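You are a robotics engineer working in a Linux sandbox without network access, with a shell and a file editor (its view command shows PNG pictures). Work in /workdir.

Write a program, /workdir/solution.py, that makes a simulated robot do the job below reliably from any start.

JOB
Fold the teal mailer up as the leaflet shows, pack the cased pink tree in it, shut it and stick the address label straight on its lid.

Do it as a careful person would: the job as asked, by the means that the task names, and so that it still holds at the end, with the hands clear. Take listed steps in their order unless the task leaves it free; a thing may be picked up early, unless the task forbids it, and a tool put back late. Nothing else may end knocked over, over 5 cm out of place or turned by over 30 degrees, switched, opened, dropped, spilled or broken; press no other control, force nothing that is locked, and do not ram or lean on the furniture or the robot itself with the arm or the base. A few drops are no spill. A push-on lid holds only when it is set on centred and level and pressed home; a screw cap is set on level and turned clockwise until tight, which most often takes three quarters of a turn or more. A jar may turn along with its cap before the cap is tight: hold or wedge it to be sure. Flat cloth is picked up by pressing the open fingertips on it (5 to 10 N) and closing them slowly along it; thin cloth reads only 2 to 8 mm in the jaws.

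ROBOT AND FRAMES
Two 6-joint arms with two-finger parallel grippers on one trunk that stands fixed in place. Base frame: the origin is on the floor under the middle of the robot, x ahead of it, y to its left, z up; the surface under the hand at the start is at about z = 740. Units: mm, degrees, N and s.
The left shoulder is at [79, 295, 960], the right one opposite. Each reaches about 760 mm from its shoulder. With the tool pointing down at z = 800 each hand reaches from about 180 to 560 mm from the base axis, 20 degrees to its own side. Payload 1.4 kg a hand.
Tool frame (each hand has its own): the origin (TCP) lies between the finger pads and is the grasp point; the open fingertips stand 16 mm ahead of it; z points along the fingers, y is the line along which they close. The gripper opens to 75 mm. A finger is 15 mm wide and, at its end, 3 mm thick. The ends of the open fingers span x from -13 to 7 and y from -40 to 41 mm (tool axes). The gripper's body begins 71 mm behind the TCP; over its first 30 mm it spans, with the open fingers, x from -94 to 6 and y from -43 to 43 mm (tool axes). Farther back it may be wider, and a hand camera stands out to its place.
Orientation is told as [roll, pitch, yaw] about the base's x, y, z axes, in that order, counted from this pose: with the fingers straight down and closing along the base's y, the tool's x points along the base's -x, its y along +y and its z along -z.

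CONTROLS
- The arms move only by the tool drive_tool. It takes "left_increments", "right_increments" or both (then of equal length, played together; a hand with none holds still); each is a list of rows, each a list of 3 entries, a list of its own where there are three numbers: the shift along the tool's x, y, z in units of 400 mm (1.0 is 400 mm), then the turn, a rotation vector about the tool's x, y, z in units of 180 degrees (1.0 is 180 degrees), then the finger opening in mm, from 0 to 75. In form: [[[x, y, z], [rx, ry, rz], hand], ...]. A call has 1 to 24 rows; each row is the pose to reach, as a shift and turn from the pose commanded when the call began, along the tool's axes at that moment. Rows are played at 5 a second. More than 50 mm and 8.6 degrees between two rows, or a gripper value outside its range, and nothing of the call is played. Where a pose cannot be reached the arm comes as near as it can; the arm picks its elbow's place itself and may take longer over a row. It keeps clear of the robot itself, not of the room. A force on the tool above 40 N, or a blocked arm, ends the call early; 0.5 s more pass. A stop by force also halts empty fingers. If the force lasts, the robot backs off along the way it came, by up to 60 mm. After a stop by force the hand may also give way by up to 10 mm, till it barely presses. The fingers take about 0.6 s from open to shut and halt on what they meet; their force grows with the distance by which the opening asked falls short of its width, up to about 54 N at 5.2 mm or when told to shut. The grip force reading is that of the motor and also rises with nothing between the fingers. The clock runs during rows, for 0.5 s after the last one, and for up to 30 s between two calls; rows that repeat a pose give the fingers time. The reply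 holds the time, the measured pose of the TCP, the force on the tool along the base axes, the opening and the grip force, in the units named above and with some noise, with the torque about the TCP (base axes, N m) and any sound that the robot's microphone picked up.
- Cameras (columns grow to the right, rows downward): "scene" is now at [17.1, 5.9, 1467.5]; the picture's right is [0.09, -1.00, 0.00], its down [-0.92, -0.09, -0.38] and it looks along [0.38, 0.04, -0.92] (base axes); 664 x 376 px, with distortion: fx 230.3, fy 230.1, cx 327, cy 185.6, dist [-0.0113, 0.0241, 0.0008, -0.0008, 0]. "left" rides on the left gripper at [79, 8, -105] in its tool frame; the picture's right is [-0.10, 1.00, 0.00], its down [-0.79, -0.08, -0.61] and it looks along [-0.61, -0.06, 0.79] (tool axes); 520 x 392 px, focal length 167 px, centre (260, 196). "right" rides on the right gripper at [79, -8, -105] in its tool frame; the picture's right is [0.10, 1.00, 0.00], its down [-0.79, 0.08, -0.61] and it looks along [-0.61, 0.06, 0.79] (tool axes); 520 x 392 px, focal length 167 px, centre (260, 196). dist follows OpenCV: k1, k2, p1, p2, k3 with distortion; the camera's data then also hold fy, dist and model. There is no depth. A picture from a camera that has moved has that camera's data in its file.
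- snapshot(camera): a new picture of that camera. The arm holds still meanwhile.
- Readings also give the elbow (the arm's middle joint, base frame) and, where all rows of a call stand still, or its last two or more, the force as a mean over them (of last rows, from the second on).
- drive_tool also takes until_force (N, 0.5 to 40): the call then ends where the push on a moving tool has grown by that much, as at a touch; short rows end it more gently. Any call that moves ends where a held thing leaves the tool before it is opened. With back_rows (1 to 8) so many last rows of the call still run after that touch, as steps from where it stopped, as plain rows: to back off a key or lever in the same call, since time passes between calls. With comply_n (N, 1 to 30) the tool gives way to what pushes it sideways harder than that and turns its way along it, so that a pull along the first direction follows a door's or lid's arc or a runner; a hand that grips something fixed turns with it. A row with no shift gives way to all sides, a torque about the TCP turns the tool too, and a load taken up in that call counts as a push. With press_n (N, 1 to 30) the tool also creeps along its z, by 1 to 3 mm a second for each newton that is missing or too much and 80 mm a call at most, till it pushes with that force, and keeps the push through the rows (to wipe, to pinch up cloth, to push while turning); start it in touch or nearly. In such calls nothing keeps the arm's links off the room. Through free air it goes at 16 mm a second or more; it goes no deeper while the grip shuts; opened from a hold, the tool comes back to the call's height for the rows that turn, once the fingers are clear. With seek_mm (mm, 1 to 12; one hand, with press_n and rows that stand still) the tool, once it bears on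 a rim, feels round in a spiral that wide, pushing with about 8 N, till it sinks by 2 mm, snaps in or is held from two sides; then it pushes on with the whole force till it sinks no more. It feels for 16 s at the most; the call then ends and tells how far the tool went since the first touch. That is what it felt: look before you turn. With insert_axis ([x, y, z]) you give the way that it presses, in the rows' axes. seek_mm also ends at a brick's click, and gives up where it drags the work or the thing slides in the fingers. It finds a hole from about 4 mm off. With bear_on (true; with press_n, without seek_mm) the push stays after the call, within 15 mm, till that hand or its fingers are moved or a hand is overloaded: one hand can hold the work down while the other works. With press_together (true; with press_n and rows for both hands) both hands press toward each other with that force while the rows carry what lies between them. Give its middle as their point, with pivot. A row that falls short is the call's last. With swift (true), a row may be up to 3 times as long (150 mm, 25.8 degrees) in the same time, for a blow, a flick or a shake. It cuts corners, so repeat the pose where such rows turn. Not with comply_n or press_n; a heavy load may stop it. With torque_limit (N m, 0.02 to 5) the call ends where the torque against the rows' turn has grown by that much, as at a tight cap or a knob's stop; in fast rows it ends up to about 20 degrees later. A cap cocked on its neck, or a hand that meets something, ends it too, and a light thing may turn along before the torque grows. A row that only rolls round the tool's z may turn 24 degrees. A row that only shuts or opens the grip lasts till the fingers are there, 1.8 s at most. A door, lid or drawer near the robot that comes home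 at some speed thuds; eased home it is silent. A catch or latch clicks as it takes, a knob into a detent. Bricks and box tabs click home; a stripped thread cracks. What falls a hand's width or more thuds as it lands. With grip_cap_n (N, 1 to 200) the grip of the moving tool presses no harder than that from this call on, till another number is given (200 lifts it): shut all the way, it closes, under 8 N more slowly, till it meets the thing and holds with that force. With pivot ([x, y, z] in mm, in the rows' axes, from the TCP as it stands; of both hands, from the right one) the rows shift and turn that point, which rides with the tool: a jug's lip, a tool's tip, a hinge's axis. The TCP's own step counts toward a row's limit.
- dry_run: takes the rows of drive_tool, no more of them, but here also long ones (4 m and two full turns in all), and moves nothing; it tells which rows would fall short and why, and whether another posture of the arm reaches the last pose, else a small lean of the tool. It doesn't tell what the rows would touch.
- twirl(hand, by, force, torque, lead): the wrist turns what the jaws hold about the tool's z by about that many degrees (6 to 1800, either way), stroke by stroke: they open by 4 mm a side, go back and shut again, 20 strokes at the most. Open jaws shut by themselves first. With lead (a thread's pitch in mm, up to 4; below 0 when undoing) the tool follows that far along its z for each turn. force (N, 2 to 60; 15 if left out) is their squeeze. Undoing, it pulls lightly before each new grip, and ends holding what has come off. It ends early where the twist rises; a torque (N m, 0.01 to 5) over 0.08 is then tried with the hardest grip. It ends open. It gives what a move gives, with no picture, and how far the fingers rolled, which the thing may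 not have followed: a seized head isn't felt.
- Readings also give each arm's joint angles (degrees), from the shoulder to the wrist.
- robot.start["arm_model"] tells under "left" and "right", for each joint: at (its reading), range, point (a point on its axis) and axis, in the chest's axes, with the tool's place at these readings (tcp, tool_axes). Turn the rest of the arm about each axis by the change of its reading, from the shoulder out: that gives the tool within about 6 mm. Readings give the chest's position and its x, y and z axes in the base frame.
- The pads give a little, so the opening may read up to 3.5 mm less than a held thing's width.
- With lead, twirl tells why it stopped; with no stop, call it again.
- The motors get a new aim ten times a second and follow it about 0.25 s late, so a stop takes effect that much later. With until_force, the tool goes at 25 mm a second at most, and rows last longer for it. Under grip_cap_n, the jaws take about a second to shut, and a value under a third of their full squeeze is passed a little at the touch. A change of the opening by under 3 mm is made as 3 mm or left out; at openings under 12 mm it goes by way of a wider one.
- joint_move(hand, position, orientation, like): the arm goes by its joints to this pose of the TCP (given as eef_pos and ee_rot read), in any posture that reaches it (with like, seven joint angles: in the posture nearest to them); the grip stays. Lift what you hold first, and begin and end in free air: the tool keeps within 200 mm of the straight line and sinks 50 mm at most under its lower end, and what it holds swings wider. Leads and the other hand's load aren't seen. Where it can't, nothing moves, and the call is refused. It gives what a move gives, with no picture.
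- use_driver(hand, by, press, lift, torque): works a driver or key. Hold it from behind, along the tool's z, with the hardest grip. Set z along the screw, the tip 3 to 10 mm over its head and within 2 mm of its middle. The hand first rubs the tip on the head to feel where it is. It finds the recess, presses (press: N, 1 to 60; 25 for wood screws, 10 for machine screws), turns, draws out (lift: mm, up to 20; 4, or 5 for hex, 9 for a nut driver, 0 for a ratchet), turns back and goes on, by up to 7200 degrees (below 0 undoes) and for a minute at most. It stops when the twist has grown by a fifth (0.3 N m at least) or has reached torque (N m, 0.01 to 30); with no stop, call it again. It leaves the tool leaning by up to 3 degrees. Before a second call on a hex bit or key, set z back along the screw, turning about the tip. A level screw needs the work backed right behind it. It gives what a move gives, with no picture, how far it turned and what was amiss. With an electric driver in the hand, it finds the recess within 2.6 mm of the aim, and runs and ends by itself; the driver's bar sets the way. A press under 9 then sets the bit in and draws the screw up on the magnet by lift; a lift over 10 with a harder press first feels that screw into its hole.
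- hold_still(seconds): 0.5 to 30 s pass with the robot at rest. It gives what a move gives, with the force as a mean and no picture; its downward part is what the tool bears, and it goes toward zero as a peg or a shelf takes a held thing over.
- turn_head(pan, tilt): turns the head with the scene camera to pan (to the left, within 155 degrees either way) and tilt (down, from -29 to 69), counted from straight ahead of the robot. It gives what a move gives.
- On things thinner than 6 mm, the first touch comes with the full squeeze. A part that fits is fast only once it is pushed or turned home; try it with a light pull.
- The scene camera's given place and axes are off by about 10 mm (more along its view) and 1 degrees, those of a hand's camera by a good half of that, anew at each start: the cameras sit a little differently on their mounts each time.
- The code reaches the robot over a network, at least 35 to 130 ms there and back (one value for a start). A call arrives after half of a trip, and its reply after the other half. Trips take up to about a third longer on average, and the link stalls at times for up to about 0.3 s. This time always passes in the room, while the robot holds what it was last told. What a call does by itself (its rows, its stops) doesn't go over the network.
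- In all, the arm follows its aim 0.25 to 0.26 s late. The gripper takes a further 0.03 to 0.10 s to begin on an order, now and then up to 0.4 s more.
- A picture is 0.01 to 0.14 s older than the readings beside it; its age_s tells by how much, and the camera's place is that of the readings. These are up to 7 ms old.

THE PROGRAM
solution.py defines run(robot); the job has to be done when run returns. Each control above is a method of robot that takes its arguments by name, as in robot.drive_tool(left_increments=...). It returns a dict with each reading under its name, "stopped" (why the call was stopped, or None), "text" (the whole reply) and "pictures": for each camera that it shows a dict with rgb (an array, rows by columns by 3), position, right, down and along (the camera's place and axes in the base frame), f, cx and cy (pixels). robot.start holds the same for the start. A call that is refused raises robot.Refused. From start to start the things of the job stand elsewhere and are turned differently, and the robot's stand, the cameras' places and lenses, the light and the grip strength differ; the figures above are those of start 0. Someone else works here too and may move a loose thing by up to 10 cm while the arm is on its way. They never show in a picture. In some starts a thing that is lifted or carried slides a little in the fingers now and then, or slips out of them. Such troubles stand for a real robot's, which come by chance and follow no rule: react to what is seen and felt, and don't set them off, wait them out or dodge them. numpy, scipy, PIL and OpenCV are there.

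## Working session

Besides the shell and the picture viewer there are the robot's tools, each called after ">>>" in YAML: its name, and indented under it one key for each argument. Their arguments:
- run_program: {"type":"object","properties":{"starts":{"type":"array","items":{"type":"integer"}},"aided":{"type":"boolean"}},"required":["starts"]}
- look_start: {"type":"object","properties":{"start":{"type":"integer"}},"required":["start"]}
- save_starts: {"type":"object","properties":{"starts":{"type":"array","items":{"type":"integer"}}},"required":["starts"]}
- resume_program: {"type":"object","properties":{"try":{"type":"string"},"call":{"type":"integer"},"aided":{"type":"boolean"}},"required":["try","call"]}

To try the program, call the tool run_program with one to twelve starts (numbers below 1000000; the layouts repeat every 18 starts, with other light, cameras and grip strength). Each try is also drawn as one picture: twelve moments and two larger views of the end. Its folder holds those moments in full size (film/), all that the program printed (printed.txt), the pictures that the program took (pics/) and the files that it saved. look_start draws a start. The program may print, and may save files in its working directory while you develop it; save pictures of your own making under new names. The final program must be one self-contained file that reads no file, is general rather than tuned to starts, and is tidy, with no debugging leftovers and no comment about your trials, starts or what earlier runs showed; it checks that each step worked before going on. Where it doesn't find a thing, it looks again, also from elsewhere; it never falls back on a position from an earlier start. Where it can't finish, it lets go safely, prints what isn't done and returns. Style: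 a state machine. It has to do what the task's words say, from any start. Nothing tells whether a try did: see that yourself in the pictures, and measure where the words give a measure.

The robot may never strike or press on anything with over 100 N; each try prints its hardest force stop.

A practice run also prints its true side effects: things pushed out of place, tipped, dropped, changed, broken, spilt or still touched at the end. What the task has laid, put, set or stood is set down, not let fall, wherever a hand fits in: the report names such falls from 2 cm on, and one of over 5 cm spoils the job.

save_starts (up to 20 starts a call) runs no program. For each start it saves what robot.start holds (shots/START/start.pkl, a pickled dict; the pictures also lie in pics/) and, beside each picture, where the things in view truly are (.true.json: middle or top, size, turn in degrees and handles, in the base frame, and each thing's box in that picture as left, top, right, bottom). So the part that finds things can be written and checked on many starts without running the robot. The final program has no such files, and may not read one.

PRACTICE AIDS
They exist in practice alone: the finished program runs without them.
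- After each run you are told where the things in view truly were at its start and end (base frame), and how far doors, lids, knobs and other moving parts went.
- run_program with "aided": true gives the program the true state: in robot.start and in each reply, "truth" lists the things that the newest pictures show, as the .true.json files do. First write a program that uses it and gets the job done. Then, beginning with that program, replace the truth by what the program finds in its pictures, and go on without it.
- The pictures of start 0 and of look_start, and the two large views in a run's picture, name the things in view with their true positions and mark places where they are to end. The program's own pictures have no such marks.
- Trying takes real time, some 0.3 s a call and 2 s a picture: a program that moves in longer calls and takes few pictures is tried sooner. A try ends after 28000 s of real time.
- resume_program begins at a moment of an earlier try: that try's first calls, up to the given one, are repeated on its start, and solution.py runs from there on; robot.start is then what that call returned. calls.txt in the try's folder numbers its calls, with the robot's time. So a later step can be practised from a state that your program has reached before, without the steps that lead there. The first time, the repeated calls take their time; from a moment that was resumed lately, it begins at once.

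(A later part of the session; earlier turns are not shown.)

```bash
cd /workdir; cat src/g_paths.py src/h_hands.py
```

```text
from f_plan import *

# ---------------------------------------------------------------------------
# The paths that fold the mailer
# ---------------------------------------------------------------------------

OVERBEND = 138.0   # card keeps about six tenths of a bend, so a wall bent this far stands nearly upright
PACKED = shift(0, 0, CARD) @ spin(0, 0, 90)   # the case in the mailer


def renewable(maker):
    """The path can be made again for other crease angles."""
    def make(folds, *rest, **named):
        path = maker(folds, *rest, **named)
        path.renew = lambda folds: maker(folds, *rest, **named)
        return path
    return make


def finger_corner(side, gap):
    return HEEL + (0, side * 0.52 * gap, 0)


def choices(*options):
    return grid(*options).T


def pinch_path(folds, point, yaw, inner, width, run_up, crease, touching, pitch, stiff):
    """One finger presses `run_up` short of a point of a crease, the other takes the edge `width` beyond it.
    The hand rolls over and the edge rises with it, while the pressing finger slides into the crease; it must
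    not get there first. `inner` is the side of the tool that the pressing finger is on. A stiff crease that
    is still flat wants the whole fingertip against the edge, so a small pitch."""
    def stage(roll, height, short, slack=0):
        gap = (width * cosd(rest) + short + slack - 3) / 1.04
        place = shift(np.add(point, (0, 0, height + 2.5 * sind(roll))))
        pose = place @ posed(apply(spin(0, 0, yaw), (0, inner * short, 0)), yaw, pitch,
                             -inner * roll, finger_corner(inner, gap))
        return pose, gap, creased(folds, **{crease: max(roll, 0) + rest})

    rest = folds[INDEX[crease]]
    shorts = np.linspace(run_up - 1, 0, int((run_up - 1) / 3.2) + 1)
    start = np.linspace(-2.5, 19.5, 12)
    return Path([stage(-2.5, height, run_up, 7) for height in (40, 6, 0)]
                + [stage(roll, 0, shorts[i * len(shorts) // len(start)]) for i, roll in enumerate(start)]
                + [stage(roll, 0, 0, -4) for roll in np.linspace(21.5, 47, 4)],
                touching, bias=-pitch * (0.15 if stiff and rest < 4 else 0.01),
                contact=finger_corner(inner, width), press=16)


PITCHES = (-1, -5, -10, -17, -25, -35)


def front_pinch(folds):
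    along, pitch = choices((-40, 30, 70), PITCHES)
    return pinch_path(folds, vec(-59, along, CARD), -90, 1, 57.6, 16, 'front',
                      ('bottom', 'front', 'left front ear', 'right front ear'), pitch, True)


def back_pinch(folds):
    """The outer finger stands in the notch between an ear and a wing."""
    return pinch_path(folds, (61.9, 105, CARD), -86, -1, 50.8, 14, 'back',
                      ('left outer', 'bottom', 'back', 'left back ear', 'left wing'), np.array(PITCHES), True)


def side_pinch(folds):
    return pinch_path(folds, (-10, 153, CARD), 0, -1, 55.5, 8, 'left inner', ('left outer', 'left top', 'left inner'),
                      np.array(PITCHES), False)


@renewable
def front_roll(folds):
    """The hand takes the raised front wall and turns with it."""
    def stage(wall, depth, gap, lead=0, back_off=0):
        state = creased(folds, front=wall)
        hold = posed(vec(-59 - depth, along, CARD / 2), -90, pitch, 90 - lead) @ shift(0, 0, -back_off)
        return frame_of('front', state) @ hold, gap, state

    along, pitch = choices((-50, -25, 25, 50, 70), (5, -5, -15, -25, -35, -45))
    rest = folds[INDEX['front']]
    lead = np.clip(75 - rest, 0, 36)
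    return Path([stage(rest, 44, 30, lead, 30), stage(rest, 44, 30, lead)]
                + [stage(a, 38, 3) for a in np.linspace(rest + lead, OVERBEND, 8)]
                + [stage(a, 38, 3) for a in np.linspace(OVERBEND, 86, 5)[1:]] + [stage(86, 38, 30, 0, 45)],
                ('front', 'left front ear', 'right front ear'))


@renewable
def back_roll(folds, last=OVERBEND):
    """The hand takes a wing and carries the lid round the back wall's crease, so that the lid stays straight."""
    pitch, bend = choices(np.arange(-15, -80, -5), (0, 12, 25))

    def stage(angle, back_off, gap):
        state = creased(folds, back=angle)
        wing = nudge(vec(0, 0, 0, bend * np.clip((90 - angle) / 60, 0, 1), 0, 0), (0, 76.5, CARD / 2))
        hold = posed((186, 100, CARD / 2), -90, pitch, -90) @ shift(0, 0, -back_off)
        return frame_of('lid', state) @ wing @ hold, gap, state

    rest = folds[INDEX['back']]
    crease = apply(inv(stage(90, 0, 3)[0]), (59, 85, 59))
    return Path([stage(rest, 50, 36), stage(rest, 0, 36)]
                + [stage(a, 0, 3) for a in np.linspace(rest, last, 12)]
                + [stage(a, 0, 3) for a in np.linspace(last, 0.62 * last, 6)[1:]] + [stage(0.62 * last, 50, 36)],
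                ('left wing', 'lid', 'tuck'), bias=bend / 10, contact=crease)


def poke_path(folds, name, point, last):
    """A fingertip pushes a panel round its crease."""
    def stage(angle, away):
        state = creased(folds, **{name: angle})
        M = frame_of(name, state)
        return poking(apply(M, (*point, -away)), M[:3, 2]), 0, state

    rest = folds[INDEX[name]]
    angles = np.linspace(rest, last, int((last - rest) / 19) + 2)
    return Path([stage(rest, 14)] + [stage(a, 0) for a in angles], free=True)


def ear_poke(folds, wall, last=138):
    """The push is low on the ear, where it hardly leans the wall."""
    return poke_path(folds, f'left {wall} ear', (75 if wall == 'back' else -75, 124), last)


def wall_poke(folds, wall, last=140, along=70):
    return poke_path(folds, wall, (104 if wall == 'back' else -104, along), last)


SIDE_PANELS = ('left outer', 'left top', 'left inner', 'left front ear', 'left back ear')


def top_roll(folds):
    """The side's narrow top bends only if it is clamped. One finger slides under the inner wall as far as the
    top's crease; the hand bends that crease over, and then raises the side."""
    along, pitch = choices((-45, -35, -25, -15), (-10, -16, -22, -28))

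    def slide(y, z, gap):
        return posed(vec(along, y, z), 0, pitch, -58, finger_corner(1, gap)), gap, folds

    def clamp(outer, top, gap=3, back_off=0):
        state = creased(folds, left_outer=outer, left_top=top, left_inner=0)
        hold = posed(vec(along, 146.6 + back_off, CARD / 2), 0, pitch, -90, HEEL)
        return frame_of('left top', state) @ hold, gap, state

    return Path([slide(228, 16, 34), slide(212, 5, 34), slide(185, 4, 30), slide(162, 3.5, 16), slide(147, 3.5, 9)]
                + [clamp(*angles) for angles in ((3, 29), (3, 50), (2, 72), (1, 95), (0, 115), (3, 93), (15, 76),
                                                 (30, 68), (45, 62), (58, 56), (32, 60))]
                + [clamp(32, 60, 24, 70)], SIDE_PANELS, snug=9)


@renewable
def side_close(folds):
    """The open hand straddles the side, leaning out, and its outer finger brings the outer wall upright.
    The inner finger then takes the inner wall round and down; leaning in, the hand seats the tabs."""
    along, pitch = choices((-5, -20, 10), (0, -10, -20, -30, -40))

    def stage(outer, lean=42, gap=75, depth=11, bend=None, clear=0):
        state = creased(folds, left_outer=outer, **({'left_top': 80, 'left_inner': bend} if bend else {}))
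        slope = max(outer, 48)
        point = vec(along, 89.5 + 58 * cosd(outer) - depth * cosd(slope) + clear,
                    max(1.3 + 58 * sind(outer) - depth * sind(slope), 3))
        return posed(point, 0, pitch, -lean, finger_corner(1, gap)), gap, state

    rest = folds[INDEX['left outer']]
    start = stage(rest, clear=9)
    return Path([(start[0] @ shift(0, 0, -75), *start[1:]), start] + [stage(a) for a in np.linspace(rest, 90, 5)]
                + [stage(90, *rest) for rest in ((42, 48), (20, 46, 12, 10), (0, 46, 14, 30), (0, 39, 27, 52),
                                                 (0, 29, 36, 70), (-8, 20, 38, 86, 4), (-8, 14, 38, 100, 4),
                                                 (8, 10, 34, 100), (0, 9, 26, 100), (-14, 9, 26, 100, 3),
                                                 (0, 24, -15, 100))],
                SIDE_PANELS, snug=4, contact=finger_corner(1, 48))


@renewable
def wing_hold(folds, passing=()):
    """The hand takes the lid across the crease of a flat wing, clear of the tuck flap's way."""
    along, flip, slant = choices((180, 192, 204), (1, -1), (30, 40, 50, 60, 70))
    take = frame_of('lid', folds) @ posed(vec(along, 64, CARD / 2), -90 * flip, -slant * flip, -90 * flip)
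    return Path([(take @ shift(0, 0, -75), 34, folds), (take, 34, folds), (take, 3, folds)], ('lid', 'left wing'),
                bias=-along / 30, press=4, passing=passing, contact=PAD)


def tuck_poke(folds, along=-20, last=125):
    return poke_path(folds, 'tuck', (274, along), last)


def wing_poke(folds):
    return poke_path(folds, 'left wing', (183, 116), 148)


ALONG, FLIP, PITCH = choices((-35, -10, 15), (1, -1), (-40, -28, -15, -3, 12))


def astride(folds, depth, gap, clear=0, lean=0, **angles):
    """A stage with one fingertip behind the lid, `depth` from its end, and the other on the tuck flap's side."""
    state = creased(folds, **angles)
    pose = posed(vec(231.5 - depth, ALONG, -clear), -90 * FLIP, PITCH, -FLIP * (90 + lean), HEEL)
    return frame_of('lid', state) @ pose @ shift(0, -0.52 * gap * FLIP, 0), gap, state


def clamp_stages(folds):
    """One finger goes down behind the lid while the other takes the bent tuck flap round;
    the two then press the flap flat on the lid."""
    return [astride(folds, depth, gap, clear, tuck=max(tuck, folds[INDEX['tuck']])) for depth, gap, clear, tuck in (
        (-55, 46, 9, 0), (-24, 46, 9, 0), (8, 44, 7, 102), (22, 38, 2, 120), (38, 36, 0, 137), (42, 18, 0, 160),
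        (42, 7, 0, 172))]


@renewable
def tuck_clamp(folds):
    return Path(clamp_stages(folds) + [astride(folds, 36, 40, 2, tuck=130), astride(folds, 22, 70, 8, tuck=101),
                                       astride(folds, -30, 70, 8, tuck=101)],
                ('lid', 'tuck'), bias=abs(PITCH) / 40, contact=PAD)


@renewable
def corner_hold(folds, passing=()):
    """The hand takes the lid and its tuck flap, which stands square to it, like one thick board."""
    return Path([astride(folds, -16, 75, 13, -5), astride(folds, 24, 75, 13, -5), astride(folds, 24, 50, 0, -5)],
                ('lid', 'tuck'), bias=abs(PITCH) / 40, press=5, passing=passing, contact=PAD)


@renewable
def lid_close(folds):
    """Clamped with its tuck flap, the lid is leaned until the wings are in. The fingers let the flap out just
    so far that it passes behind the front wall; then the one on the lid presses it home."""
    return Path(clamp_stages(folds) + [astride(folds, depth, gap, clear, lean, lid=lid, tuck=tuck)
                                       for depth, gap, clear, lean, lid, tuck in (
        (42, 7, 0, 0, 26, 172), (42, 7, 0, 0, 50, 172), (36, 21, 0, 16, 50, 147), (29, 31, 0, 38, 54, 116),
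        (29, 31, 0, 40, 65, 116), (29, 31, 0, 42, 74, 116), (28, 50, 0, 65, 75, 100), (26, 60, 0, 78, 83, 95),
        (24, 60, 0, 80, 91, 90), (24, 60, 45, 80, 91, 90))],
                ('lid', 'tuck'), bias=abs(PITCH) / 40 + abs(ALONG) / 30, contact=vec(5, 25 * FLIP, 16), snug=2)


def hold_path(folds, points, touching, press=15, lean=52, count=1, passing=()):
    """The shut fingers come down on one of the points and stay there for `count` stages."""
    turns = TURNS[TURNS[:, 2, 2] < -cosd(lean)][::3]
    poses = np.concatenate([poking(np.array(point), np.array([0, 0, -1.0]), turns) for point in points])
    return Path([(shift(0, 0, 12) @ poses, 0, folds)] + count * [(poses, 0, folds)], touching, press=press,
                passing=passing)


@renewable
def handle_path(folds, count=2, press=0, passing=()):
    """The hand takes the raised front wall from above, and keeps it upright until `count` stages are over."""
    along, flip, pitch = choices((-50, -38, -26, 26, 38, 55), (1, -1), (-50, -42, -34, -24, -10, 5, 20, 35))
    upright = creased(folds, front=90)
    take, keep = (frame_of('front', state) @ posed(vec(-93, along, CARD / 2), -90 * flip, pitch, 90 * flip)
                  for state in (folds, upright))
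    above = shift(52 * frame_of('front', folds)[:3, :3] @ (-1, 0, 0)) @ take
    return Path([(above, 26, folds), (take, 26, folds)] + (count - 1) * [(keep, 3, upright)],
                ['front'] + [ear for ear in ('left front ear', 'right front ear') if folds[INDEX[ear]] < 20],
                bias=abs(pitch + 10) / 40, press=press, passing=passing, contact=PAD)


def moving(folds, passing):
    return RIDES_ON @ np.ptp(np.vstack([folds, passing]), axis=0) > 0


def front_hold(folds, passing):
    if folds[INDEX['front']] > 60 and not moving(folds, passing)[INDEX['front']]:
        return handle_path(folds, press=9, passing=passing)


def fingertip_hold(folds, passing):
    """A fingertip presses on a panel that lies flat; that does not keep the mailer from tipping."""
    points, moves = [(0, -50, CARD), (0, 50, CARD)], moving(folds, passing)
    for side, s in SIDE.items():
        if folds[INDEX[f'{side} outer']] < 8 and not moves[INDEX[f'{side} inner']]:
            points += [(-20, 115 * s, CARD), (20, 115 * s, CARD), (0, 135 * s, CARD)]
    touching = [p.name for p, m in zip(PANELS, moves) if not m and p.name.endswith(('bottom', 'outer', 'top'))]
    return hold_path(folds, points, touching, passing=passing)


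def packing_path(folds, pitches):
    """Setting the case down in the mailer, with the hand at any of these pitches."""
    put = PACKED @ posed((0, 0, 25), *choices((0, 180), pitches), at=PAD)
    return Path([(shift(0, 0, 75) @ put, 63, folds), (put, 63, folds)])


def case_path(folds, origin, target, touching=()):
    """The hand comes down on the tree's case, and sets it down elsewhere. Its pitch stays as it is;
    a roll that it needs for reach goes, since the case settles between the pads."""
    flip, pitch, roll, turn = choices((0, 180), np.arange(-40, 41, 10), (0, -12, 12, -24, 24), (0, 180))
    take = origin @ posed((0, 0, 25), flip, pitch, roll, at=PAD)
    put = target @ posed((0, 0, 25), flip + turn, pitch, at=PAD)
    return Path([(take @ shift(0, 0, -70), 75, folds), (take, 75, folds), (put, 63, folds),
                 (shift(0, 0, 75) @ put, 63, folds)], touching, bias=abs(pitch) / 20 + abs(roll) / 3)
from g_paths import *

# ---------------------------------------------------------------------------
# Single actions of the hands
# ---------------------------------------------------------------------------

NOBODY = (np.array([[0, 0, 1e4]]), np.zeros(1))
FOLLOWED = 0.8   # share of a dragging fingertip's way that the card follows


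def rest_angle(bend):
    """Where a crease comes to rest after a bend."""
    return max(0.64 * (bend - 10), 0)


def bending(angles):
    """The share of a full bend's moment that a crease takes on its way from the first of these angles."""
    return (np.maximum(angles - angles[0], 0) / (140 - angles[0])) ** 0.7


class Hands(Body):
    def folds(self, side):
        """The crease angles, with that side named left."""
        return self.belief.folds[SAME_SIDE[side]]

    def park(self, hand):
        pose = posed((300, 430 * SIDE[hand], 1020), 25 * SIDE[hand], -20)
        if norm((self.aim(hand) - pose)[:3, 3]) > 10:
            self.travel(hand, pose)

    def approach(self, plan):
        """Go to the first pose of a plan, and look from there to place the hand exactly."""
        self.travel(plan.hand, plan.poses[0], plan.path.gaps[0])
        if not self.look(plan.hand).good and not self.look('scene').good:
            raise Trouble('the mailer is not as it should be')
        self.arms[plan.hand].contact = plan.contact
        plan.refresh()
        self.settle(plan.hand, plan.poses[0])

    def follow(self, plan, first, last, gap=None, **options):
        gap = plan.path.gaps[first:last] if gap is None else gap
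        return self.go(plan.hand, plan.poses[first:last], gap, **options)

    def bear(self, hand, newtons):
        self.go(hand, self.aim(hand), force=pressing(newtons), rest=1)

    def withdraw(self, hand, distance=30):
        self.go(hand, self.aim(hand) @ shift(0, 0, -distance))

    def hold(self, plan):
        """Hold the mailer, by a grip on its card or with shut fingertips."""
        if plan.path.gaps.any():
            self.take_card(plan)
            self.follow(plan, 2, 3, gap=0, pace=8, turn=3)
            if 'front' in plan.path.touching:
                self.belief.expect_fold('front', 90, 2)
        else:
            self.approach(plan)
            self.follow(plan, 1, 2, pace=8)
        self.bear(plan.hand, plan.path.press)

    def leave(self, plan):
        """End a hold."""
        if plan.path.gaps.any():
            self.release(plan)
            if 'front' in plan.path.touching:
                self.belief.expect_fold('front', 85, 3)
        else:
            self.let_go(plan.hand)

    def lag(self, hand, direction):
        """How far the tool trails its aim along a direction, and the push that would make up for it."""
        arm = self.arms[hand]
        lag = (apply(self.aim(hand), arm.contact) - apply(self.tool(hand), arm.contact)) @ direction
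        lever = levers(hand, arm.q, apply(arm.measured, arm.contact)) @ direction
        return lag, lag / (1e3 * lever ** 2 @ (1 / STIFFNESS + np.radians(FLEX)))

    def strive(self, hand, poses, gaps, pushes, limit=8.0, ways=None):
        """Follow poses against about these forces along the way; push more or less as the tool trails or leads.
        Returns how far it trails at the end."""
        arm, extra = self.arms[hand], 0.0
        if ways is None:
            ways = unit(np.diff(apply(np.concatenate([[self.aim(hand)], poses]), arm.contact), axis=0))
        steps = list(zip(poses, np.broadcast_to(gaps, len(poses)), np.broadcast_to(pushes, len(poses)), ways))
        for i, (pose, gap, push, way) in enumerate(steps):
            for _ in range(4):
                force = np.clip(push + extra, -1, limit)
                self.go(hand, pose, gap, force * way, pace=10, turn=4, rest=1)
                lag, missing = self.lag(hand, way)
                extra = np.clip(extra + 0.8 * missing, -1 - push, limit - push)
                if lag < (4.5 if i < len(steps) - 1 else 1.2) or force == limit:
                    break
        return lag

    def drag(self, plans, boxes):
        """Slide the mailer through these poses under a fingertip of each hand. The tips slip a little,
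        so each part of the way begins with a look."""
        for plan in plans:
            self.hold(plan)
        for i, box in enumerate([*boxes, boxes[-1], boxes[-1]]):
            start, strokes = self.belief.box, {}
            miss = spot(inv(start) @ box)
            if i >= len(boxes) and norm(miss * (1, 1, 2.5)) < 7:
                break
            tips = np.array([apply(self.tool(plan.hand), TIP) for plan in plans])
            for plan, tip, way in zip(plans, tips, (carry(box @ inv(start), tips) - tips) / FOLLOWED):
                pose = shift(way) @ nudge(vec(0, 0, 0, 0, 0, miss[2]), apply(self.aim(plan.hand), TIP))
                force = plan.path.press * (0.5 * way / max(norm(way), 8) - (0, 0, 1))
                strokes[plan.hand] = Stroke([self.aim(plan.hand), pose @ self.aim(plan.hand)], force=force)
            self.move(strokes, pace=10, turn=3, rest=1)
            moved = tips + FOLLOWED * (np.array([apply(self.tool(plan.hand), TIP) for plan in plans]) - tips)
            turn = wrap(atand(*(moved[1] - moved[0])[1::-1]) - atand(*(tips[1] - tips[0])[1::-1]))
            self.belief.expect_box(shift(moved.mean(0)) @ spin(0, 0, turn) @ shift(-tips.mean(0)) @ start, 4, 2.5)
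            if not any(self.look(camera).good for camera in ('scene', *SIDE)):
                break
        for plan in plans:
            self.let_go(plan.hand)
        self.belief.expect_box(None, 2, 1)

    def let_go(self, hand, height=15):
        """Take the push off a fingertip where it is, and lift it."""
        here = self.tool(hand)
        self.go(hand, [here, shift(0, 0, height) @ here], rest=1)

    def take_card(self, plan):
        """Shut the fingers on the card at a plan's second pose; gently, if they meet it edgewise."""
        width = plan.path.gaps[2]
        self.approach(plan)
        self.follow(plan, 1, 2, pace=10, rest=1)
        self.grip(plan.hand, width + 9, rest=0, grip_cap_n=45 if width < 9 else 14)
        self.grip(plan.hand, 0, rest=4)
        if not max(width - 7, 1) < self.arms[plan.hand].opening < width + 6:
            raise Trouble('the fingers have missed the card')

    def release(self, plan):
        """Let go of the card, and draw the hand off it the way it came."""
        hand = plan.hand
        self.go(hand, self.tool(hand))
        self.grip(hand, plan.path.gaps[0], rest=2, grip_cap_n=200)
        self.go(hand, self.aim(hand) @ inv(plan.local[1]) @ plan.local[0])

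    def steer(self, plan, boxes):
        """Slide the mailer through these poses by its front wall."""
        self.take_card(plan)
        hold = inv(self.belief.box) @ plan.poses[2]
        self.go(plan.hand, boxes @ hold, pace=15, turn=4, rest=1)
        self.settle(plan.hand)
        self.belief.expect_box(boxes[-1], 4, 3)
        self.release(plan)

    def pinch(self, plan):
        """Crease a flat panel, so that its edge stands off the table; tells if the edge followed."""
        hand, arm, gaps = plan.hand, self.arms[plan.hand], plan.path.gaps
        self.approach(plan)
        self.settle(hand, plan.poses[1])
        self.follow(plan, 2, 3)
        self.bear(hand, plan.path.press)
        self.grip(hand, gaps[3], rest=1, grip_cap_n=14)
        inward = unit(apply(plan.poses[2], arm.contact) - apply(plan.poses[2], arm.contact * (1, -1, 1)))
        force = plan.path.press * (0.15 * inward - (0, 0, 1))
        held = False
        with suppress(Slip):
            self.follow(plan, 3, -3, force=force, turn=2.5)
            if arm.opening > gaps[-1] + 0.7:
                self.follow(plan, -3, None, force=force, turn=3, rest=10)
            held = arm.opening > gaps[-1] + 0.7
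            self.go(hand, self.tool(hand))
        self.grip(hand, 75, rest=1, grip_cap_n=200)
        self.go(hand, [shift(0, 0, 10) @ self.tool(hand), plan.poses[0]])
        return held

    def roll(self, plan, crease, stiffness=0):
        """Take a panel between the fingers, bend it over, bring it back to its rest and let go.
        The stiffness is the force that a full bend takes at the plan's point of contact."""
        hand, angles = plan.hand, plan.path.folds[:, INDEX[crease]]
        top = angles.argmax() + 1
        self.take_card(plan)
        if stiffness:
            self.strive(hand, plan.poses[2:top], 0, stiffness * bending(angles[2:top]))
        else:
            self.follow(plan, 2, top, gap=0, force=pressing(2), pace=15, turn=4)
        self.wait(10)
        self.follow(plan, top, -1, gap=0, pace=15, turn=4)
        self.grip(hand, plan.path.gaps[-1], grip_cap_n=200)
        self.follow(plan, -1, None)

    def poke(self, plan, crease, stiffness, weight=0):
        """Push a panel round with a fingertip, lean on it with a weight if one is given, and ease it back."""
        angles, ways = plan.path.folds[:, INDEX[crease]], self.tangents(plan, crease)
        self.approach(plan)
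        self.strive(plan.hand, plan.poses[1:], 0, stiffness * bending(angles[1:]), 1.5 * stiffness, ways[1:])
        if weight:
            self.follow(plan, -1, None, force=weight * unit(ways[-1] + pressing(1.3)), rest=3)
        self.wait(3)
        self.go(plan.hand, plan.poses[angles > rest_angle(angles[-1]) - 15][::-1], pace=10)
        self.withdraw(plan.hand, 35)

    def tangents(self, plan, crease):
        """For each stage, the way in which the end of a wall moves as it rises."""
        i = INDEX[crease]
        normals = np.array([folded(folds)[i, :3, 2] for folds in plan.path.folds])
        return normals @ (self.belief.box @ MIRROR[plan.side])[:3, :3].T

    def roll_top(self, plan):
        hand, ways = plan.hand, self.tangents(plan, 'left outer')
        self.approach(plan)
        self.settle(hand, plan.poses[1])
        self.look(hand)
        self.follow(plan, 2, 5, pace=8, rest=1)
        self.follow(plan, 5, 6, gap=0, rest=3, grip_cap_n=200)
        if not 1 < self.arms[hand].opening < 9:
            raise Trouble('the fingers have missed the side')
        self.follow(plan, 6, 10, gap=0, force=pressing(3), pace=10, turn=4)
        self.wait(10)
        self.follow(plan, 10, 12, gap=0, pace=10, turn=4)
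        self.strive(hand, plan.poses[12:15], 0, 1.5, 4, ways[12:15])
        self.follow(plan, 15, 16, gap=0, pace=10, turn=4)
        self.grip(hand, plan.path.gaps[-1])
        self.follow(plan, -1, None)

    def close_side(self, plan):
        """Tells if the tabs have clicked home."""
        hand, gaps, ways = plan.hand, plan.path.gaps, self.tangents(plan, 'left outer')
        inward, down, extra, clicks = ways[6], pressing(1), 0.0, self.clicks

        def reach(stage, gap, force, rest=2):
            self.go(hand, plan.poses[stage], gap, force, sliding=True, pace=8, turn=4, rest=rest)

        self.approach(plan)
        self.follow(plan, 1, 3, pace=10, grip_cap_n=25)
        self.strive(hand, plan.poses[3:7], 75, 1.8, 4, ways[3:7])
        for i in (7, 8):
            reach(i, gaps[i], 1.2 * inward)
        for i, push in zip(range(9, 13), (1, 2, 2.5, 2.5)):
            for attempt in range(4):
                gap = gaps[i - 1] if attempt == 0 and i > 9 else gaps[i]
                reach(i, gap, 0.8 * inward + (push + extra) * down)
                lag, missing = self.lag(hand, down)
                extra = np.clip(extra + 0.8 * missing, -push, 8)
                if lag < 3 and gap == gaps[i]:
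                    break
        for squeeze in (14, 10, 18, 14, 22, 12):
            reach(13, 22, 2 * down)
            self.grip(hand, 0, rest=6, grip_cap_n=20)
            self.lag(hand, down)
            reach(14, 0, 0 * down, 4)
            self.lag(hand, down)
            if self.clicks == clicks and self.arms[hand].opening < 13:
                self.grip(hand, 0, rest=4, grip_cap_n=squeeze)
                reach(15, 0, 16 * down)
                self.lag(hand, down)
                reach(16, 0, 19 * down, 3)
                self.lag(hand, down)
            if self.clicks > clicks:
                break
            self.go(hand, self.tool(hand), 22, sliding=True)
        self.go(hand, self.tool(hand), sliding=True)
        if self.clicks > clicks:
            self.grip(hand, 24, rest=2, grip_cap_n=200)
            self.go(hand, plan.poses[[15, 17]], pace=10)
        else:
            self.grip(hand, 75, rest=4, grip_cap_n=200)
            self.go(hand, plan.poses[[9, 7, 4, 1, 0]], pace=10)
        return self.clicks > clicks

    def clamp(self, plan):
        """Press the tuck flap flat on the lid."""
        hand = plan.hand
        self.approach(plan)
        self.settle(hand, plan.poses[1])
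        self.strive(hand, plan.poses[2:5], plan.path.gaps[2:5], (1, 2.5, 3), 10, 3 * [pressing(1)])
        self.go(hand, plan.poses[5:7], (18, 0), pressing(4), sliding=True, pace=4, rest=5, grip_cap_n=54)
        if not 2 < self.arms[hand].opening < 14:
            raise Trouble('the tuck flap has not folded')

    def flatten_tuck(self, plan):
        self.clamp(plan)
        self.wait(10)
        self.follow(plan, 7, 9, sliding=True, pace=5, rest=1, grip_cap_n=200)
        self.follow(plan, 9, None)

    def close_lid(self, plan):
        """Tells if the lid has clicked home."""
        hand, clicks = plan.hand, self.clicks
        self.clamp(plan)
        ways = self.tangents(plan, 'lid')
        self.follow(plan, 7, 9, gap=0, force=pressing(2), pace=10, turn=3, rest=1)
        self.lag(hand, ways[8])
        self.wait(5)
        for i in range(9, 16):
            self.follow(plan, i, i + 1, force=1.3 * ways[i], sliding=True, pace=5, turn=4, rest=2, grip_cap_n=200)
            self.lag(hand, ways[i])
        for newtons in (5, 10, 16, 22):
            self.follow(plan, 15, 16, force=pressing(newtons), rest=2)
            self.lag(hand, ways[15])
            if self.clicks > clicks:
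                break
        self.follow(plan, 15, 16, rest=1)
        self.follow(plan, 16, None, pace=8)
        return self.clicks > clicks
```

```bash
cd /workdir; cat src/j_mover.py src/f_plan.py src/b_mailer.py
```

```text
from itertools import chain
from i_case import *

# ---------------------------------------------------------------------------
# Bringing the mailer to where the hands can work on it
# ---------------------------------------------------------------------------

SPACING = np.array([20.0, 20.0, 10.0])
LATTICE = (np.arange(240, 521, SPACING[0]), np.arange(-160, 241, SPACING[1]), np.arange(-180, 180, SPACING[2]))
SPOTS = grid(*LATTICE)
BOXES = on_table(*SPOTS.T)
EFFORT = np.array([1, 1, 2.5])   # mm of a fingertip's way for a mm or a degree of the mailer's
DRAG_POINTS = np.array([(0, 115, CARD), (0, -115, CARD), (-25, 0, CARD), (175, 50, CARD), (175, -50, CARD)])


def difference(spots, start):
    d = spots - start
    return vec(d[..., 0], d[..., 1], wrap(d[..., 2]))


def lattice_links():
    """Pairs of neighbouring spots."""
    index = np.arange(len(SPOTS)).reshape([len(axis) for axis in LATTICE])
    pairs = np.vstack([np.c_[index.ravel(), np.roll(index, step, (0, 1, 2)).ravel()]
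                       for step in grid(*3 * [(-1, 0, 1)]).astype(int) if step.any()])
    return pairs[(abs(difference(SPOTS[pairs[:, 0]], SPOTS[pairs[:, 1]])) <= SPACING).all(1)]


LINKS = lattice_links()


class Option:
    """One way to share a job out: a path for one hand, and paths on which the other could hold the mailer."""

    def __init__(self, hand, side, path, folds, holds=()):
        self.hand, self.side, self.path = hand, side, path
        mirror = SAME_SIDE[OTHER[hand]]
        passing = path.folds[1::2, SAME_SIDE[side]][:, mirror]
        self.holds = [hold for make in holds if (hold := make(folds[mirror], passing))]

    def leeway(self, body, boxes):
        room, other = self.path.leeway(body, self.hand, self.side, boxes), OTHER[self.hand]
        fit = room > 0
        if self.holds and fit.any():
            room[fit] = np.minimum(room[fit], np.max([hold.leeway(body, other, other, boxes[fit]) for hold in self.holds], 0))
        return room


class Mover(CaseHandler):
    def review(self):
        """Take both hands out of the way, and look at the mailer."""
        for hand in SIDE:
            self.park(hand)
        return self.look('scene')

    def free_round(self, boxes, folds):
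        """How far the mailer at these poses is from other things, or from tipping off the table."""
        points = apply(folded(folds)[RIM_PANEL[::5]], RIM[::5])
        support = carry(boxes, grid((-25, 25), (-60, 60), [0]))[..., 0].min(-1) - self.room.edge
        things = [self.room.obstacles(carry(part, points)).min(-1) for part in np.array_split(boxes, 1 + len(boxes) // 2000)]
        return np.minimum(np.concatenate(things), support)

    def routes(self):
        """Room round the mailer at each spot, the cost of getting there, and the spot before."""
        free = self.free_round(BOXES, self.belief.folds)
        toll = 1 + 4 * np.exp(-np.maximum(free, -12) / 8) + 1e3 * (free < -8)
        near = norm(difference(SPOTS, spot(self.belief.box)) * EFFORT)
        first = np.flatnonzero(near < near.min() + 20)
        lengths = np.r_[norm(difference(*SPOTS[LINKS.T]) * EFFORT), near[first] + 1]
        sources, targets = np.r_[LINKS[:, 0], 0 * first + len(SPOTS)], np.r_[LINKS[:, 1], first]
        graph = csr_array((lengths * toll[targets], (sources, targets)), 2 * (len(SPOTS) + 1,))
        cost, before = csgraph.dijkstra(graph, indices=len(SPOTS), return_predecessors=True)
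        return free, cost[:-1], before

    def route(self, goal, before):
        """Poses from the present one to a spot, smoothed and evenly spaced."""
        steps = [goal]
        while before[steps[0]] < len(SPOTS):
            steps.insert(0, before[steps[0]])
        spots = np.vstack([spot(self.belief.box), SPOTS[steps]])
        spots[:, 2] = np.unwrap(spots[:, 2], period=360)
        spots[1:-1] = (spots[:-2] + 2 * spots[1:-1] + spots[2:]) / 4
        way = np.r_[0, np.cumsum(norm(np.diff(spots, axis=0) * EFFORT))]
        marks = np.linspace(0, way[-1], int(way[-1] / 35) + 2)
        return on_table(*[np.interp(marks, way, column) for column in spots.T])

    def drag_plans(self, boxes):
        """Plans for a fingertip of each hand on the flat card, well apart, or None."""
        folds, stages = self.belief.folds, np.concatenate([boxes[:1], boxes])
        tips = carry(boxes, DRAG_POINTS)
        flat = (abs(DRAG_POINTS[:, 0]) < 59) | (self.belief.fold('back') < 4)
        usable = np.flatnonzero(flat & (tips[..., 0].min(0) > self.room.edge + 15))
        awkward = abs(tips[..., 0] - 400).max(0)
        pairs = [(a, b) for a in usable for b in usable if (tips[:, a, 1] - tips[:, b, 1]).min() > 50]
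        pairs.sort(key=lambda p: awkward[list(p)].sum() - 1.5 * norm(DRAG_POINTS[p[0]] - DRAG_POINTS[p[1]]))
        for pair in pairs[:4]:
            plans, others = [], NOBODY
            for hand, point in zip(SIDE, DRAG_POINTS[list(pair)]):
                path = hold_path(folds, [point], ('bottom', 'lid', 'left outer', 'right outer'), 7, 42, len(boxes))
                plans.append(Plan(self, hand, 'left', path, stages, others))
                if plans[-1].slack < 0:
                    break
                others = plans[-1].balls()
            else:
                return plans

    def steer_plan(self, boxes):
        plans = [Plan(self, hand, hand, handle_path(self.folds(hand), len(boxes)), np.concatenate([boxes[:1], boxes]),
                      self.balls(OTHER[hand])) for hand in SIDE]
        return min((plan for plan in plans if plan.slack >= 0), key=lambda plan: plan.cost, default=None)

    def advance(self, boxes):
        """Move the mailer along as much of a route as the hands can follow in one go; tells if that was all of it."""
        upright = self.belief.fold('front') > 60
        for count in range(min(len(boxes), 12 if upright else 5), 1, -1):
            plans = (self.steer_plan if upright else self.drag_plans)(boxes[:count])
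            if plans:
                (self.steer if upright else self.drag)(plans, boxes[1:count])
                return count == len(boxes)
        raise Trouble('no hand can move the mailer')

    def bring(self, goal):
        """Move the mailer to a spot of the lattice, or as near as a few goes bring it."""
        for _ in range(9):
            arrived = self.advance(self.route(goal, self.routes()[2]))
            self.review()
            if arrived and norm(difference(SPOTS[goal], spot(self.belief.box)) * EFFORT) < 18:
                return

    def cast(self, options, box, tolerance):
        """Plans for the working and the holding hand, or None."""
        plans = [(Plan(self, option.hand, option.side, option.path, box,
                       NOBODY if option.holds else self.balls(OTHER[option.hand])), option) for option in options]
        for plan, option in sorted(plans, key=lambda pair: pair[0].cost):
            if plan.slack < tolerance:
                continue
            if not option.holds:
                return plan, None
            hand, worker = OTHER[plan.hand], tuple(np.concatenate(part) for part in zip(*plan.balls()))
            for path in option.holds:
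                holder = Plan(self, hand, hand, path, box, (len(path.gaps) - 1) * [NOBODY] + [worker])
                if holder.slack >= tolerance:
                    return plan, holder

    def best_spot(self, options, later):
        """A spot that suits these options, and as many of the jobs that follow as can share it."""
        free, cost, _ = self.routes()
        spots = np.flatnonzero((free > 8) & (cost < 5e3) & (abs(SPOTS[:, 2]) <= 60))
        rooms = [np.full(len(SPOTS), 99.0)]
        for job in chain([options], later):
            room = np.full(len(SPOTS), -99.0)
            room[spots] = np.max([option.leeway(self, BOXES[spots]) for option in job], 0)
            spots = spots[room[spots] > 1]
            if not len(spots):
                break
            rooms.append(np.minimum(rooms[-1], room))
        merit = np.sum([np.where(room > 1, 6 + np.minimum(room, 12) / len(rooms), 0) for room in rooms[1:]], 0) - cost / 60
        merit[(rooms[1:] or [0 * cost])[0] <= 1] = -np.inf
        for tolerance in (0, -2):
            left = merit.copy()
            for _ in range(12):
                goal = left.argmax()
                if left[goal] > -np.inf and self.cast(options, BOXES[goal], tolerance):
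                    return goal
                left[norm(difference(SPOTS, SPOTS[goal]) * EFFORT) < 40] = -np.inf
        raise Trouble('there is no place where the hands can do it')

    def arrange(self, options, later=()):
        """Plans for a job; the mailer is first moved if it does not lie well for any of the options."""
        for tolerance in (-0.5, -2, -2.5):
            plans = self.cast(options(), self.belief.box, tolerance)
            if plans:
                return plans
            self.bring(self.best_spot(options(), later))
        raise Trouble('the mailer does not come to lie where the hands can do it')
from e_body import *

# ---------------------------------------------------------------------------
# Choosing how a hand is turned. Paths are written for the mailer's left side, in its
# frame; for the right side they are mirrored.
# ---------------------------------------------------------------------------

MIRROR = {'left': np.eye(4), 'right': np.diag([1.0, -1.0, 1.0, 1.0])}
SAME_SIDE = {'left': np.arange(len(PANELS)),
             'right': np.array([INDEX[' '.join(OTHER.get(word, word) for word in p.name.split())] for p in PANELS])}
FINGER_DEPTH = np.tile(16 - FINGER_BALLS[:, 2], 2)
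ROOM_NEEDED = np.r_[np.interp(FINGER_DEPTH, (3, 11, 22, 68), (-3, -1.5, 0, 4)), np.full(len(BODY_BALLS), 6),
                    np.full(sum(map(len, ARM_BALLS)), 12)]
LID_PANELS = [panel for panel, rides in zip(PANELS, RIDES_ON) if rides[INDEX['lid']]]
TIP_CORNERS = np.array([(x, y, 16.0) for x in (-8, 6) for y in (-1.7, 1.7)])
TURNS = np.array([posed((0, 0, 0), yaw, pitch, roll, at=np.zeros(3))
                  for yaw in range(-180, 180, 15) for pitch in range(-60, 61, 10) for roll in range(-60, 61, 10)
                  if np.hypot(pitch, roll) < 66])


def mirrored(side, poses):
    return MIRROR[side] @ poses @ MIRROR[side]


def pressing(newtons):
    return np.array([0.0, 0.0, -newtons])


def creased(folds, **angles):
    folds = folds.copy()
    for name, angle in angles.items():
        folds[INDEX[name.replace('_', ' ')]] = angle
    return folds


def frame_of(name, folds):
    return folded(folds)[INDEX[name]]


def poking(point, direction, turns=TURNS):
    """Poses of a shut hand, turned every way, whose foremost corner touches a point."""
    corners = carry(turns, TIP_CORNERS)
    depth = corners @ direction
    weight = np.exp(depth - depth.max(-1, keepdims=True))
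    middle = (corners * weight[..., None]).sum(-2) / weight.sum(-1, keepdims=True)
    return shift(point - middle - (depth.max(-1) - middle @ direction)[..., None] * direction) @ turns


def crowding(spare):
    return np.exp(-np.maximum(spare, -30) / 3)


class Path:
    """Stages of a move, each with the poses that the tool could take (its ways), its opening and the crease
    angles. The fingers may touch the panels named; at its last stage the hand also keeps clear of the card
    in the passing states.
    A snug path may come that much nearer to the card. A free path may change from one way to another."""

    def __init__(self, stages, touching=(), free=False, bias=0.0, contact=TIP, press=0, passing=(), snug=0):
        poses, gaps, folds = zip(*stages)
        self.poses = np.array(np.broadcast_arrays(*poses)).reshape(len(stages), -1, 4, 4)
        self.gaps, self.folds = np.array(gaps, float), np.array(folds)
        self.touching, self.free, self.contact, self.press = touching, free, contact, press
        self.passing, self.renew = passing, None
        self.slack, self.cost = np.full((2, *self.poses.shape[:2]), -99.0)
        needed = (RADII + ROOM_NEEDED)[:HAND_BALLS]
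        for i, (poses, gap, folds) in enumerate(zip(self.poses, self.gaps, self.folds)):
            centres = hand_balls(poses, gap)
            ways = np.flatnonzero((centres[..., 2] - needed).min(1) > -3)
            centres = centres[ways]
            card = np.min([card_distance(folded(state), centres) for state in self.states(i)], 0) + snug
            card[[INDEX[name] for name in touching], :, :FINGERS] = 99
            spare = np.minimum(card.min(0), centres[..., 2])
            self.slack[i, ways], self.cost[i, ways] = (spare - needed).min(1), crowding(spare - needed).sum(1)
        self.cost += bias
        if not free:
            self.slack[:] = self.slack.min(0)

    def states(self, i):
        return [self.folds[i], *(self.passing if i == len(self.folds) - 1 else ())]

    def surroundings(self, body, hand, poses, gap):
        """Joint angles, their margins, the arm's balls and their spare room, for poses in the room."""
        q = body.belief.joints(hand, poses)
        margin = joint_margin(q) - 4
        reached = margin > -3
        centres = body.belief.balls(hand, q[reached], gap)[0]
        spare = np.minimum(body.room.obstacles(centres) - np.maximum(ROOM_NEEDED, 5),
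                           plate_distance(centres) - ROOM_NEEDED) - RADII
        if self.press:
            command = loaded(hand, q[reached], TIP, pressing(self.press))
            margin[reached] = np.minimum(margin[reached], joint_margin(command) - 3)
            spare = np.minimum(spare, plate_distance(arm_balls(hand, command, gap)[0]) - RADII - 6)
        return q, margin, reached, centres, spare

    def leeway(self, body, hand, side, boxes):
        """Roughly, how much room the joints and the surroundings leave for each of many poses of the mailer."""
        count = len(self.poses)
        best = np.full((len(boxes), 1), 99.0)
        for i in np.unique(np.rint(np.r_[np.linspace(0, count - 1, 5), 1, self.folds.sum(1).argmax()]).astype(int)):
            ways = np.flatnonzero(self.slack[i] >= 0)
            ways, alive = ways[::1 + len(ways) // 70], best.max(1) > -3
            if not len(ways):
                return np.full(len(boxes), -99.0)
            poses = boxes[alive, None] @ mirrored(side, self.poses[i, ways])
            _, margin, reached, centres, spare = self.surroundings(body, hand, poses, self.gaps[i])
            wrist = carry(inv(boxes[alive])[np.nonzero(reached)[0]], centres[:, -3:])
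            card = card_distance(folded(self.folds[i][SAME_SIDE[side]]), wrist, LID_PANELS).min(0)
            spare[:, -3:] = np.minimum(spare[:, -3:], card - (RADII + ROOM_NEEDED)[-3:])
            margin[reached] = np.minimum(margin[reached], spare.min(-1, initial=99) / 2)
            stage = np.full((len(boxes), len(ways)), -99.0)
            stage[alive] = margin
            best = np.minimum(best, stage.max(1, keepdims=True) if self.free else stage)
        return best.max(1)


class Plan:
    """The best way along a path for a hand and a pose of the mailer; its slack is below 0 where it is too tight."""

    def __init__(self, body, hand, side, path, box, others):
        self.hand, self.side, self.path, self.belief = hand, side, path, body.belief
        self.slack, self.cost = -99.0, 1e6
        slack, cost = np.full(path.slack.shape, -99.0), np.full(path.slack.shape, 1e6)
        q = np.zeros(slack.shape + (6,))
        for i, box in enumerate(np.broadcast_to(box, (len(slack), 4, 4))):
            ways = np.flatnonzero((path.slack[i] > -3) & (path.free or slack[:i].min(0, initial=0) > -3))
            q[i, ways], margin, reached, centres, spare = path.surroundings(
                body, hand, box @ mirrored(side, path.poses[i, ways]), path.gaps[i])
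            ways, margin = ways[reached], margin[reached]
            if not len(ways):
                return
            other = ball_distance(centres, *(others[i] if isinstance(others, list) else others))
            spare = np.minimum(spare, other - 10 - RADII - ROOM_NEEDED)
            for state in path.states(i):
                card = card_distance(box @ folded(state[SAME_SIDE[side]]), centres[:, HAND_BALLS:]).min(0)
                spare[:, HAND_BALLS:] = np.minimum(spare[:, HAND_BALLS:], card - (RADII + ROOM_NEEDED)[HAND_BALLS:])
            slack[i, ways] = np.minimum(np.minimum(spare.min(1), margin), path.slack[i, ways])
            cost[i, ways] = (path.cost[i, ways] + crowding(spare).sum(1) + crowding(spare.min(1) / 5)
                             + crowding(margin) + 3 * crowding(margin / 2.7) + 30 * (slack[i, ways] < 0))
        self.ways = self.smoothest(cost) if path.free else np.full(len(cost), cost.sum(0).argmin())
        stages = np.arange(len(cost))
        self.local, self.q = mirrored(side, path.poses[stages, self.ways]), q[stages, self.ways]
        self.contact = apply(MIRROR[side], np.broadcast_to(path.contact, (cost.shape[1], 3))[self.ways[-1]])
        self.slack, self.cost = slack[stages, self.ways].min(), cost[stages, self.ways].mean()
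        if norm(rotvec(inv(self.local[:-1]) @ self.local[1:])).max() > 45 and path.free:
            self.slack = -99.0

    def smoothest(self, cost):
        """The cheapest sequence of ways that turns little from stage to stage."""
        kept = np.argsort(cost, 1)[:, :500]
        turns = [self.path.poses[i, ways, :3, :3].reshape(-1, 9) for i, ways in enumerate(kept)]
        total, back = cost[0, kept[0]], []
        for i in range(1, len(cost)):
            angle = np.degrees(np.arccos(np.clip((turns[i] @ turns[i - 1].T - 1) / 2, -1, 1)))
            sums = total + (angle / 12) ** 2 + 1e3 * (angle > 27)
            back.append(sums.argmin(1))
            total = sums.min(1) + cost[i, kept[i]]
        choice = [total.argmin()]
        for link in back[::-1]:
            choice.append(link[choice[-1]])
        return kept[np.arange(len(cost)), choice[::-1]]

    def refresh(self):
        """Keep the way, but follow the creases as they are now believed to stand."""
        if self.path.renew:
            path = self.path.renew(self.belief.folds[SAME_SIDE[self.side]])
            self.local = mirrored(self.side, path.poses[np.arange(len(self.ways)), self.ways])

    @property
    def poses(self):
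        """The poses in the room, for the place where the mailer is now believed to be."""
        return self.belief.box @ self.local

    def balls(self):
        """The arm's balls at each stage."""
        return [self.belief.balls(self.hand, q, gap) for q, gap in zip(self.q, self.path.gaps)]
import cv2
from a_geom import *

# ---------------------------------------------------------------------------
# The mailer. Its frame lies on the table under the middle of its bottom, x toward the lid.
# ---------------------------------------------------------------------------

CARD, WALL = 2.6, 60.5   # thickness of the card, height of a finished side


class Panel:
    """A flat piece of card that turns about a crease on its parent; angles count from flat."""

    def __init__(self, name, parent, pivot, axis, outline, holes=()):
        self.name, self.parent = name, parent
        self.pivot, self.axis = np.array([*pivot, CARD / 2]), np.array([*axis, 0.0])
        self.rings = [np.array(ring, float) for ring in (outline, *holes)]
        hull = cv2.convexHull(self.rings[0].astype(np.float32))[:, 0].astype(float)
        step = unit(np.roll(hull, -1, 0) - hull)
        normal = np.c_[step[:, 1], -step[:, 0]]
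        self.sides = np.c_[normal, 0 * hull[:, 0], -(normal * hull).sum(1)]
        self.planes = np.vstack([(0, 0, 1, -CARD), (0, 0, -1, 0), self.sides])
        self.corners = np.c_[hull, np.full(len(hull), CARD / 2)]


def cut_blank():
    def both(half):
        return half + [(x, -y) for x, y in half[::-1]]

    def arc(x, y, r, angles):
        return [(x + r * cosd(a), y + r * sind(a)) for a in angles]

    slots = [[(a * 18.6, b * 78.2), (a * 43.3, b * 78.2), (a * 43.3, b * 82.9), (a * 18.6, b * 82.9)]
             for a in (1, -1) for b in (1, -1)]
    notch, round_end = arc(-116.6, 0, 11, (15, 40, 65, 90)), arc(265.5, 54, 17, (90, 67, 45, 22, 0))
    panels = [
        Panel('bottom', None, (0, 0), (0, 0), both([(-59, 88), (59, 88)]), slots),
        Panel('front', 'bottom', (-59, 0), (0, 1), both(notch + [(-116.6, 84.7), (-59, 84.7)])),
        Panel('back', 'bottom', (59, 0), (0, -1), both([(59, 84.7), (117, 84.7)])),
        Panel('lid', 'back', (117, 0), (0, -1), both([(117, 76.5), (231.5, 76.5)])),
        Panel('tuck', 'lid', (231.5, 0), (0, -1), both([(231.5, 71)] + round_end))]
    ear = [(61.9, 84.7), (61.9, 134), (65.5, 138.1), (98, 138.1), (107.8, 123), (111.8, 112), (114.5, 84.7)]
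    wing = [(119, 76.5), (121.7, 87.5), (126.3, 95), (131.5, 100.8), (168, 124.9), (207.6, 124.7), (224.6, 76.5)]
    for side, s in SIDE.items():
        for name, parent, crease, outline in (
                ('front ear', 'front', 84.7, [(-x, y) for x, y in ear]),
                ('back ear', 'back', 84.7, ear),
                ('outer', 'bottom', 88.2, [(-59.2, 88), (-59.2, 145.5), (59.2, 145.5), (59.2, 88)]),
                ('top', f'{side} outer', 146.1, [(-55.3, 145.5), (-55.3, 152.5), (55.3, 152.5), (55.3, 145.5)]),
                ('inner', f'{side} top', 153, [(-55.3, 152.5), (-52.5, 208.5), (52.5, 208.5), (55.3, 152.5)]),
                ('wing', 'lid', 76.5, wing)):
            panels.append(Panel(f'{side} {name}', parent, (0, s * crease), (s, 0),
                                [(x, s * y) for x, y in outline]))
    return panels


PANELS = cut_blank()
INDEX = {panel.name: i for i, panel in enumerate(PANELS)}
RIDES_ON = np.eye(len(PANELS), dtype=bool)
for _i, _panel in enumerate(PANELS[1:], 1):
    RIDES_ON[_i] |= RIDES_ON[INDEX[_panel.parent]]


def folded(folds):
    """Poses of all panels, each from its place in the flat blank, for these crease angles."""
    own = (shift([p.pivot for p in PANELS]) @ spin(np.array([p.axis for p in PANELS]) * folds[:, None])
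           @ shift([-p.pivot for p in PANELS]))
    for i, panel in enumerate(PANELS[1:], 1):
        own[i] = own[INDEX[panel.parent]] @ own[i]
    return own


def card_distance(frames, points, panels=PANELS):
    """Distance from points to each panel, the panels first."""
    result = []
    for panel in panels:
        M = frames[INDEX[panel.name]]
        local = (points - M[:3, 3]) @ M[:3, :3]
        beside = (local @ panel.sides[:, :3].T + panel.sides[:, 3]).max(-1)
        above = abs(local[..., 2] - CARD / 2) - CARD / 2
        result.append(np.hypot(np.maximum(beside, 0), np.maximum(above, 0)))
    return np.array(result)


def rim_samples(step=3.0):
    """Points along the rims of the panels, with their outward normals, panels and rings."""
    rows = []
    for i, panel in enumerate(PANELS):
        for r, ring in enumerate(panel.rings):
            ends = np.roll(ring, -1, 0)
            outward = np.sign((ring[:, 0] * ends[:, 1] - ring[:, 1] * ends[:, 0]).sum()) * (-1 if r else 1)
            for a, b in zip(ring, ends):
                length, t = norm(b - a), unit(b - a)
                count = max(1, int((length - 2) / step))
                for d in (np.arange(count) + 0.5) / count * max(length - 2, 0) + min(1, length / 2):
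                    rows.append((*(a + t * d), 0, outward * t[1], -outward * t[0], 0, i, r))
    rows = np.array(rows)
    return rows[:, :3], rows[:, 3:6], rows[:, 6].astype(int), rows[:, 7] > 0


RIM, RIM_NORMAL, RIM_PANEL, RIM_IN_SLOT = rim_samples()
```

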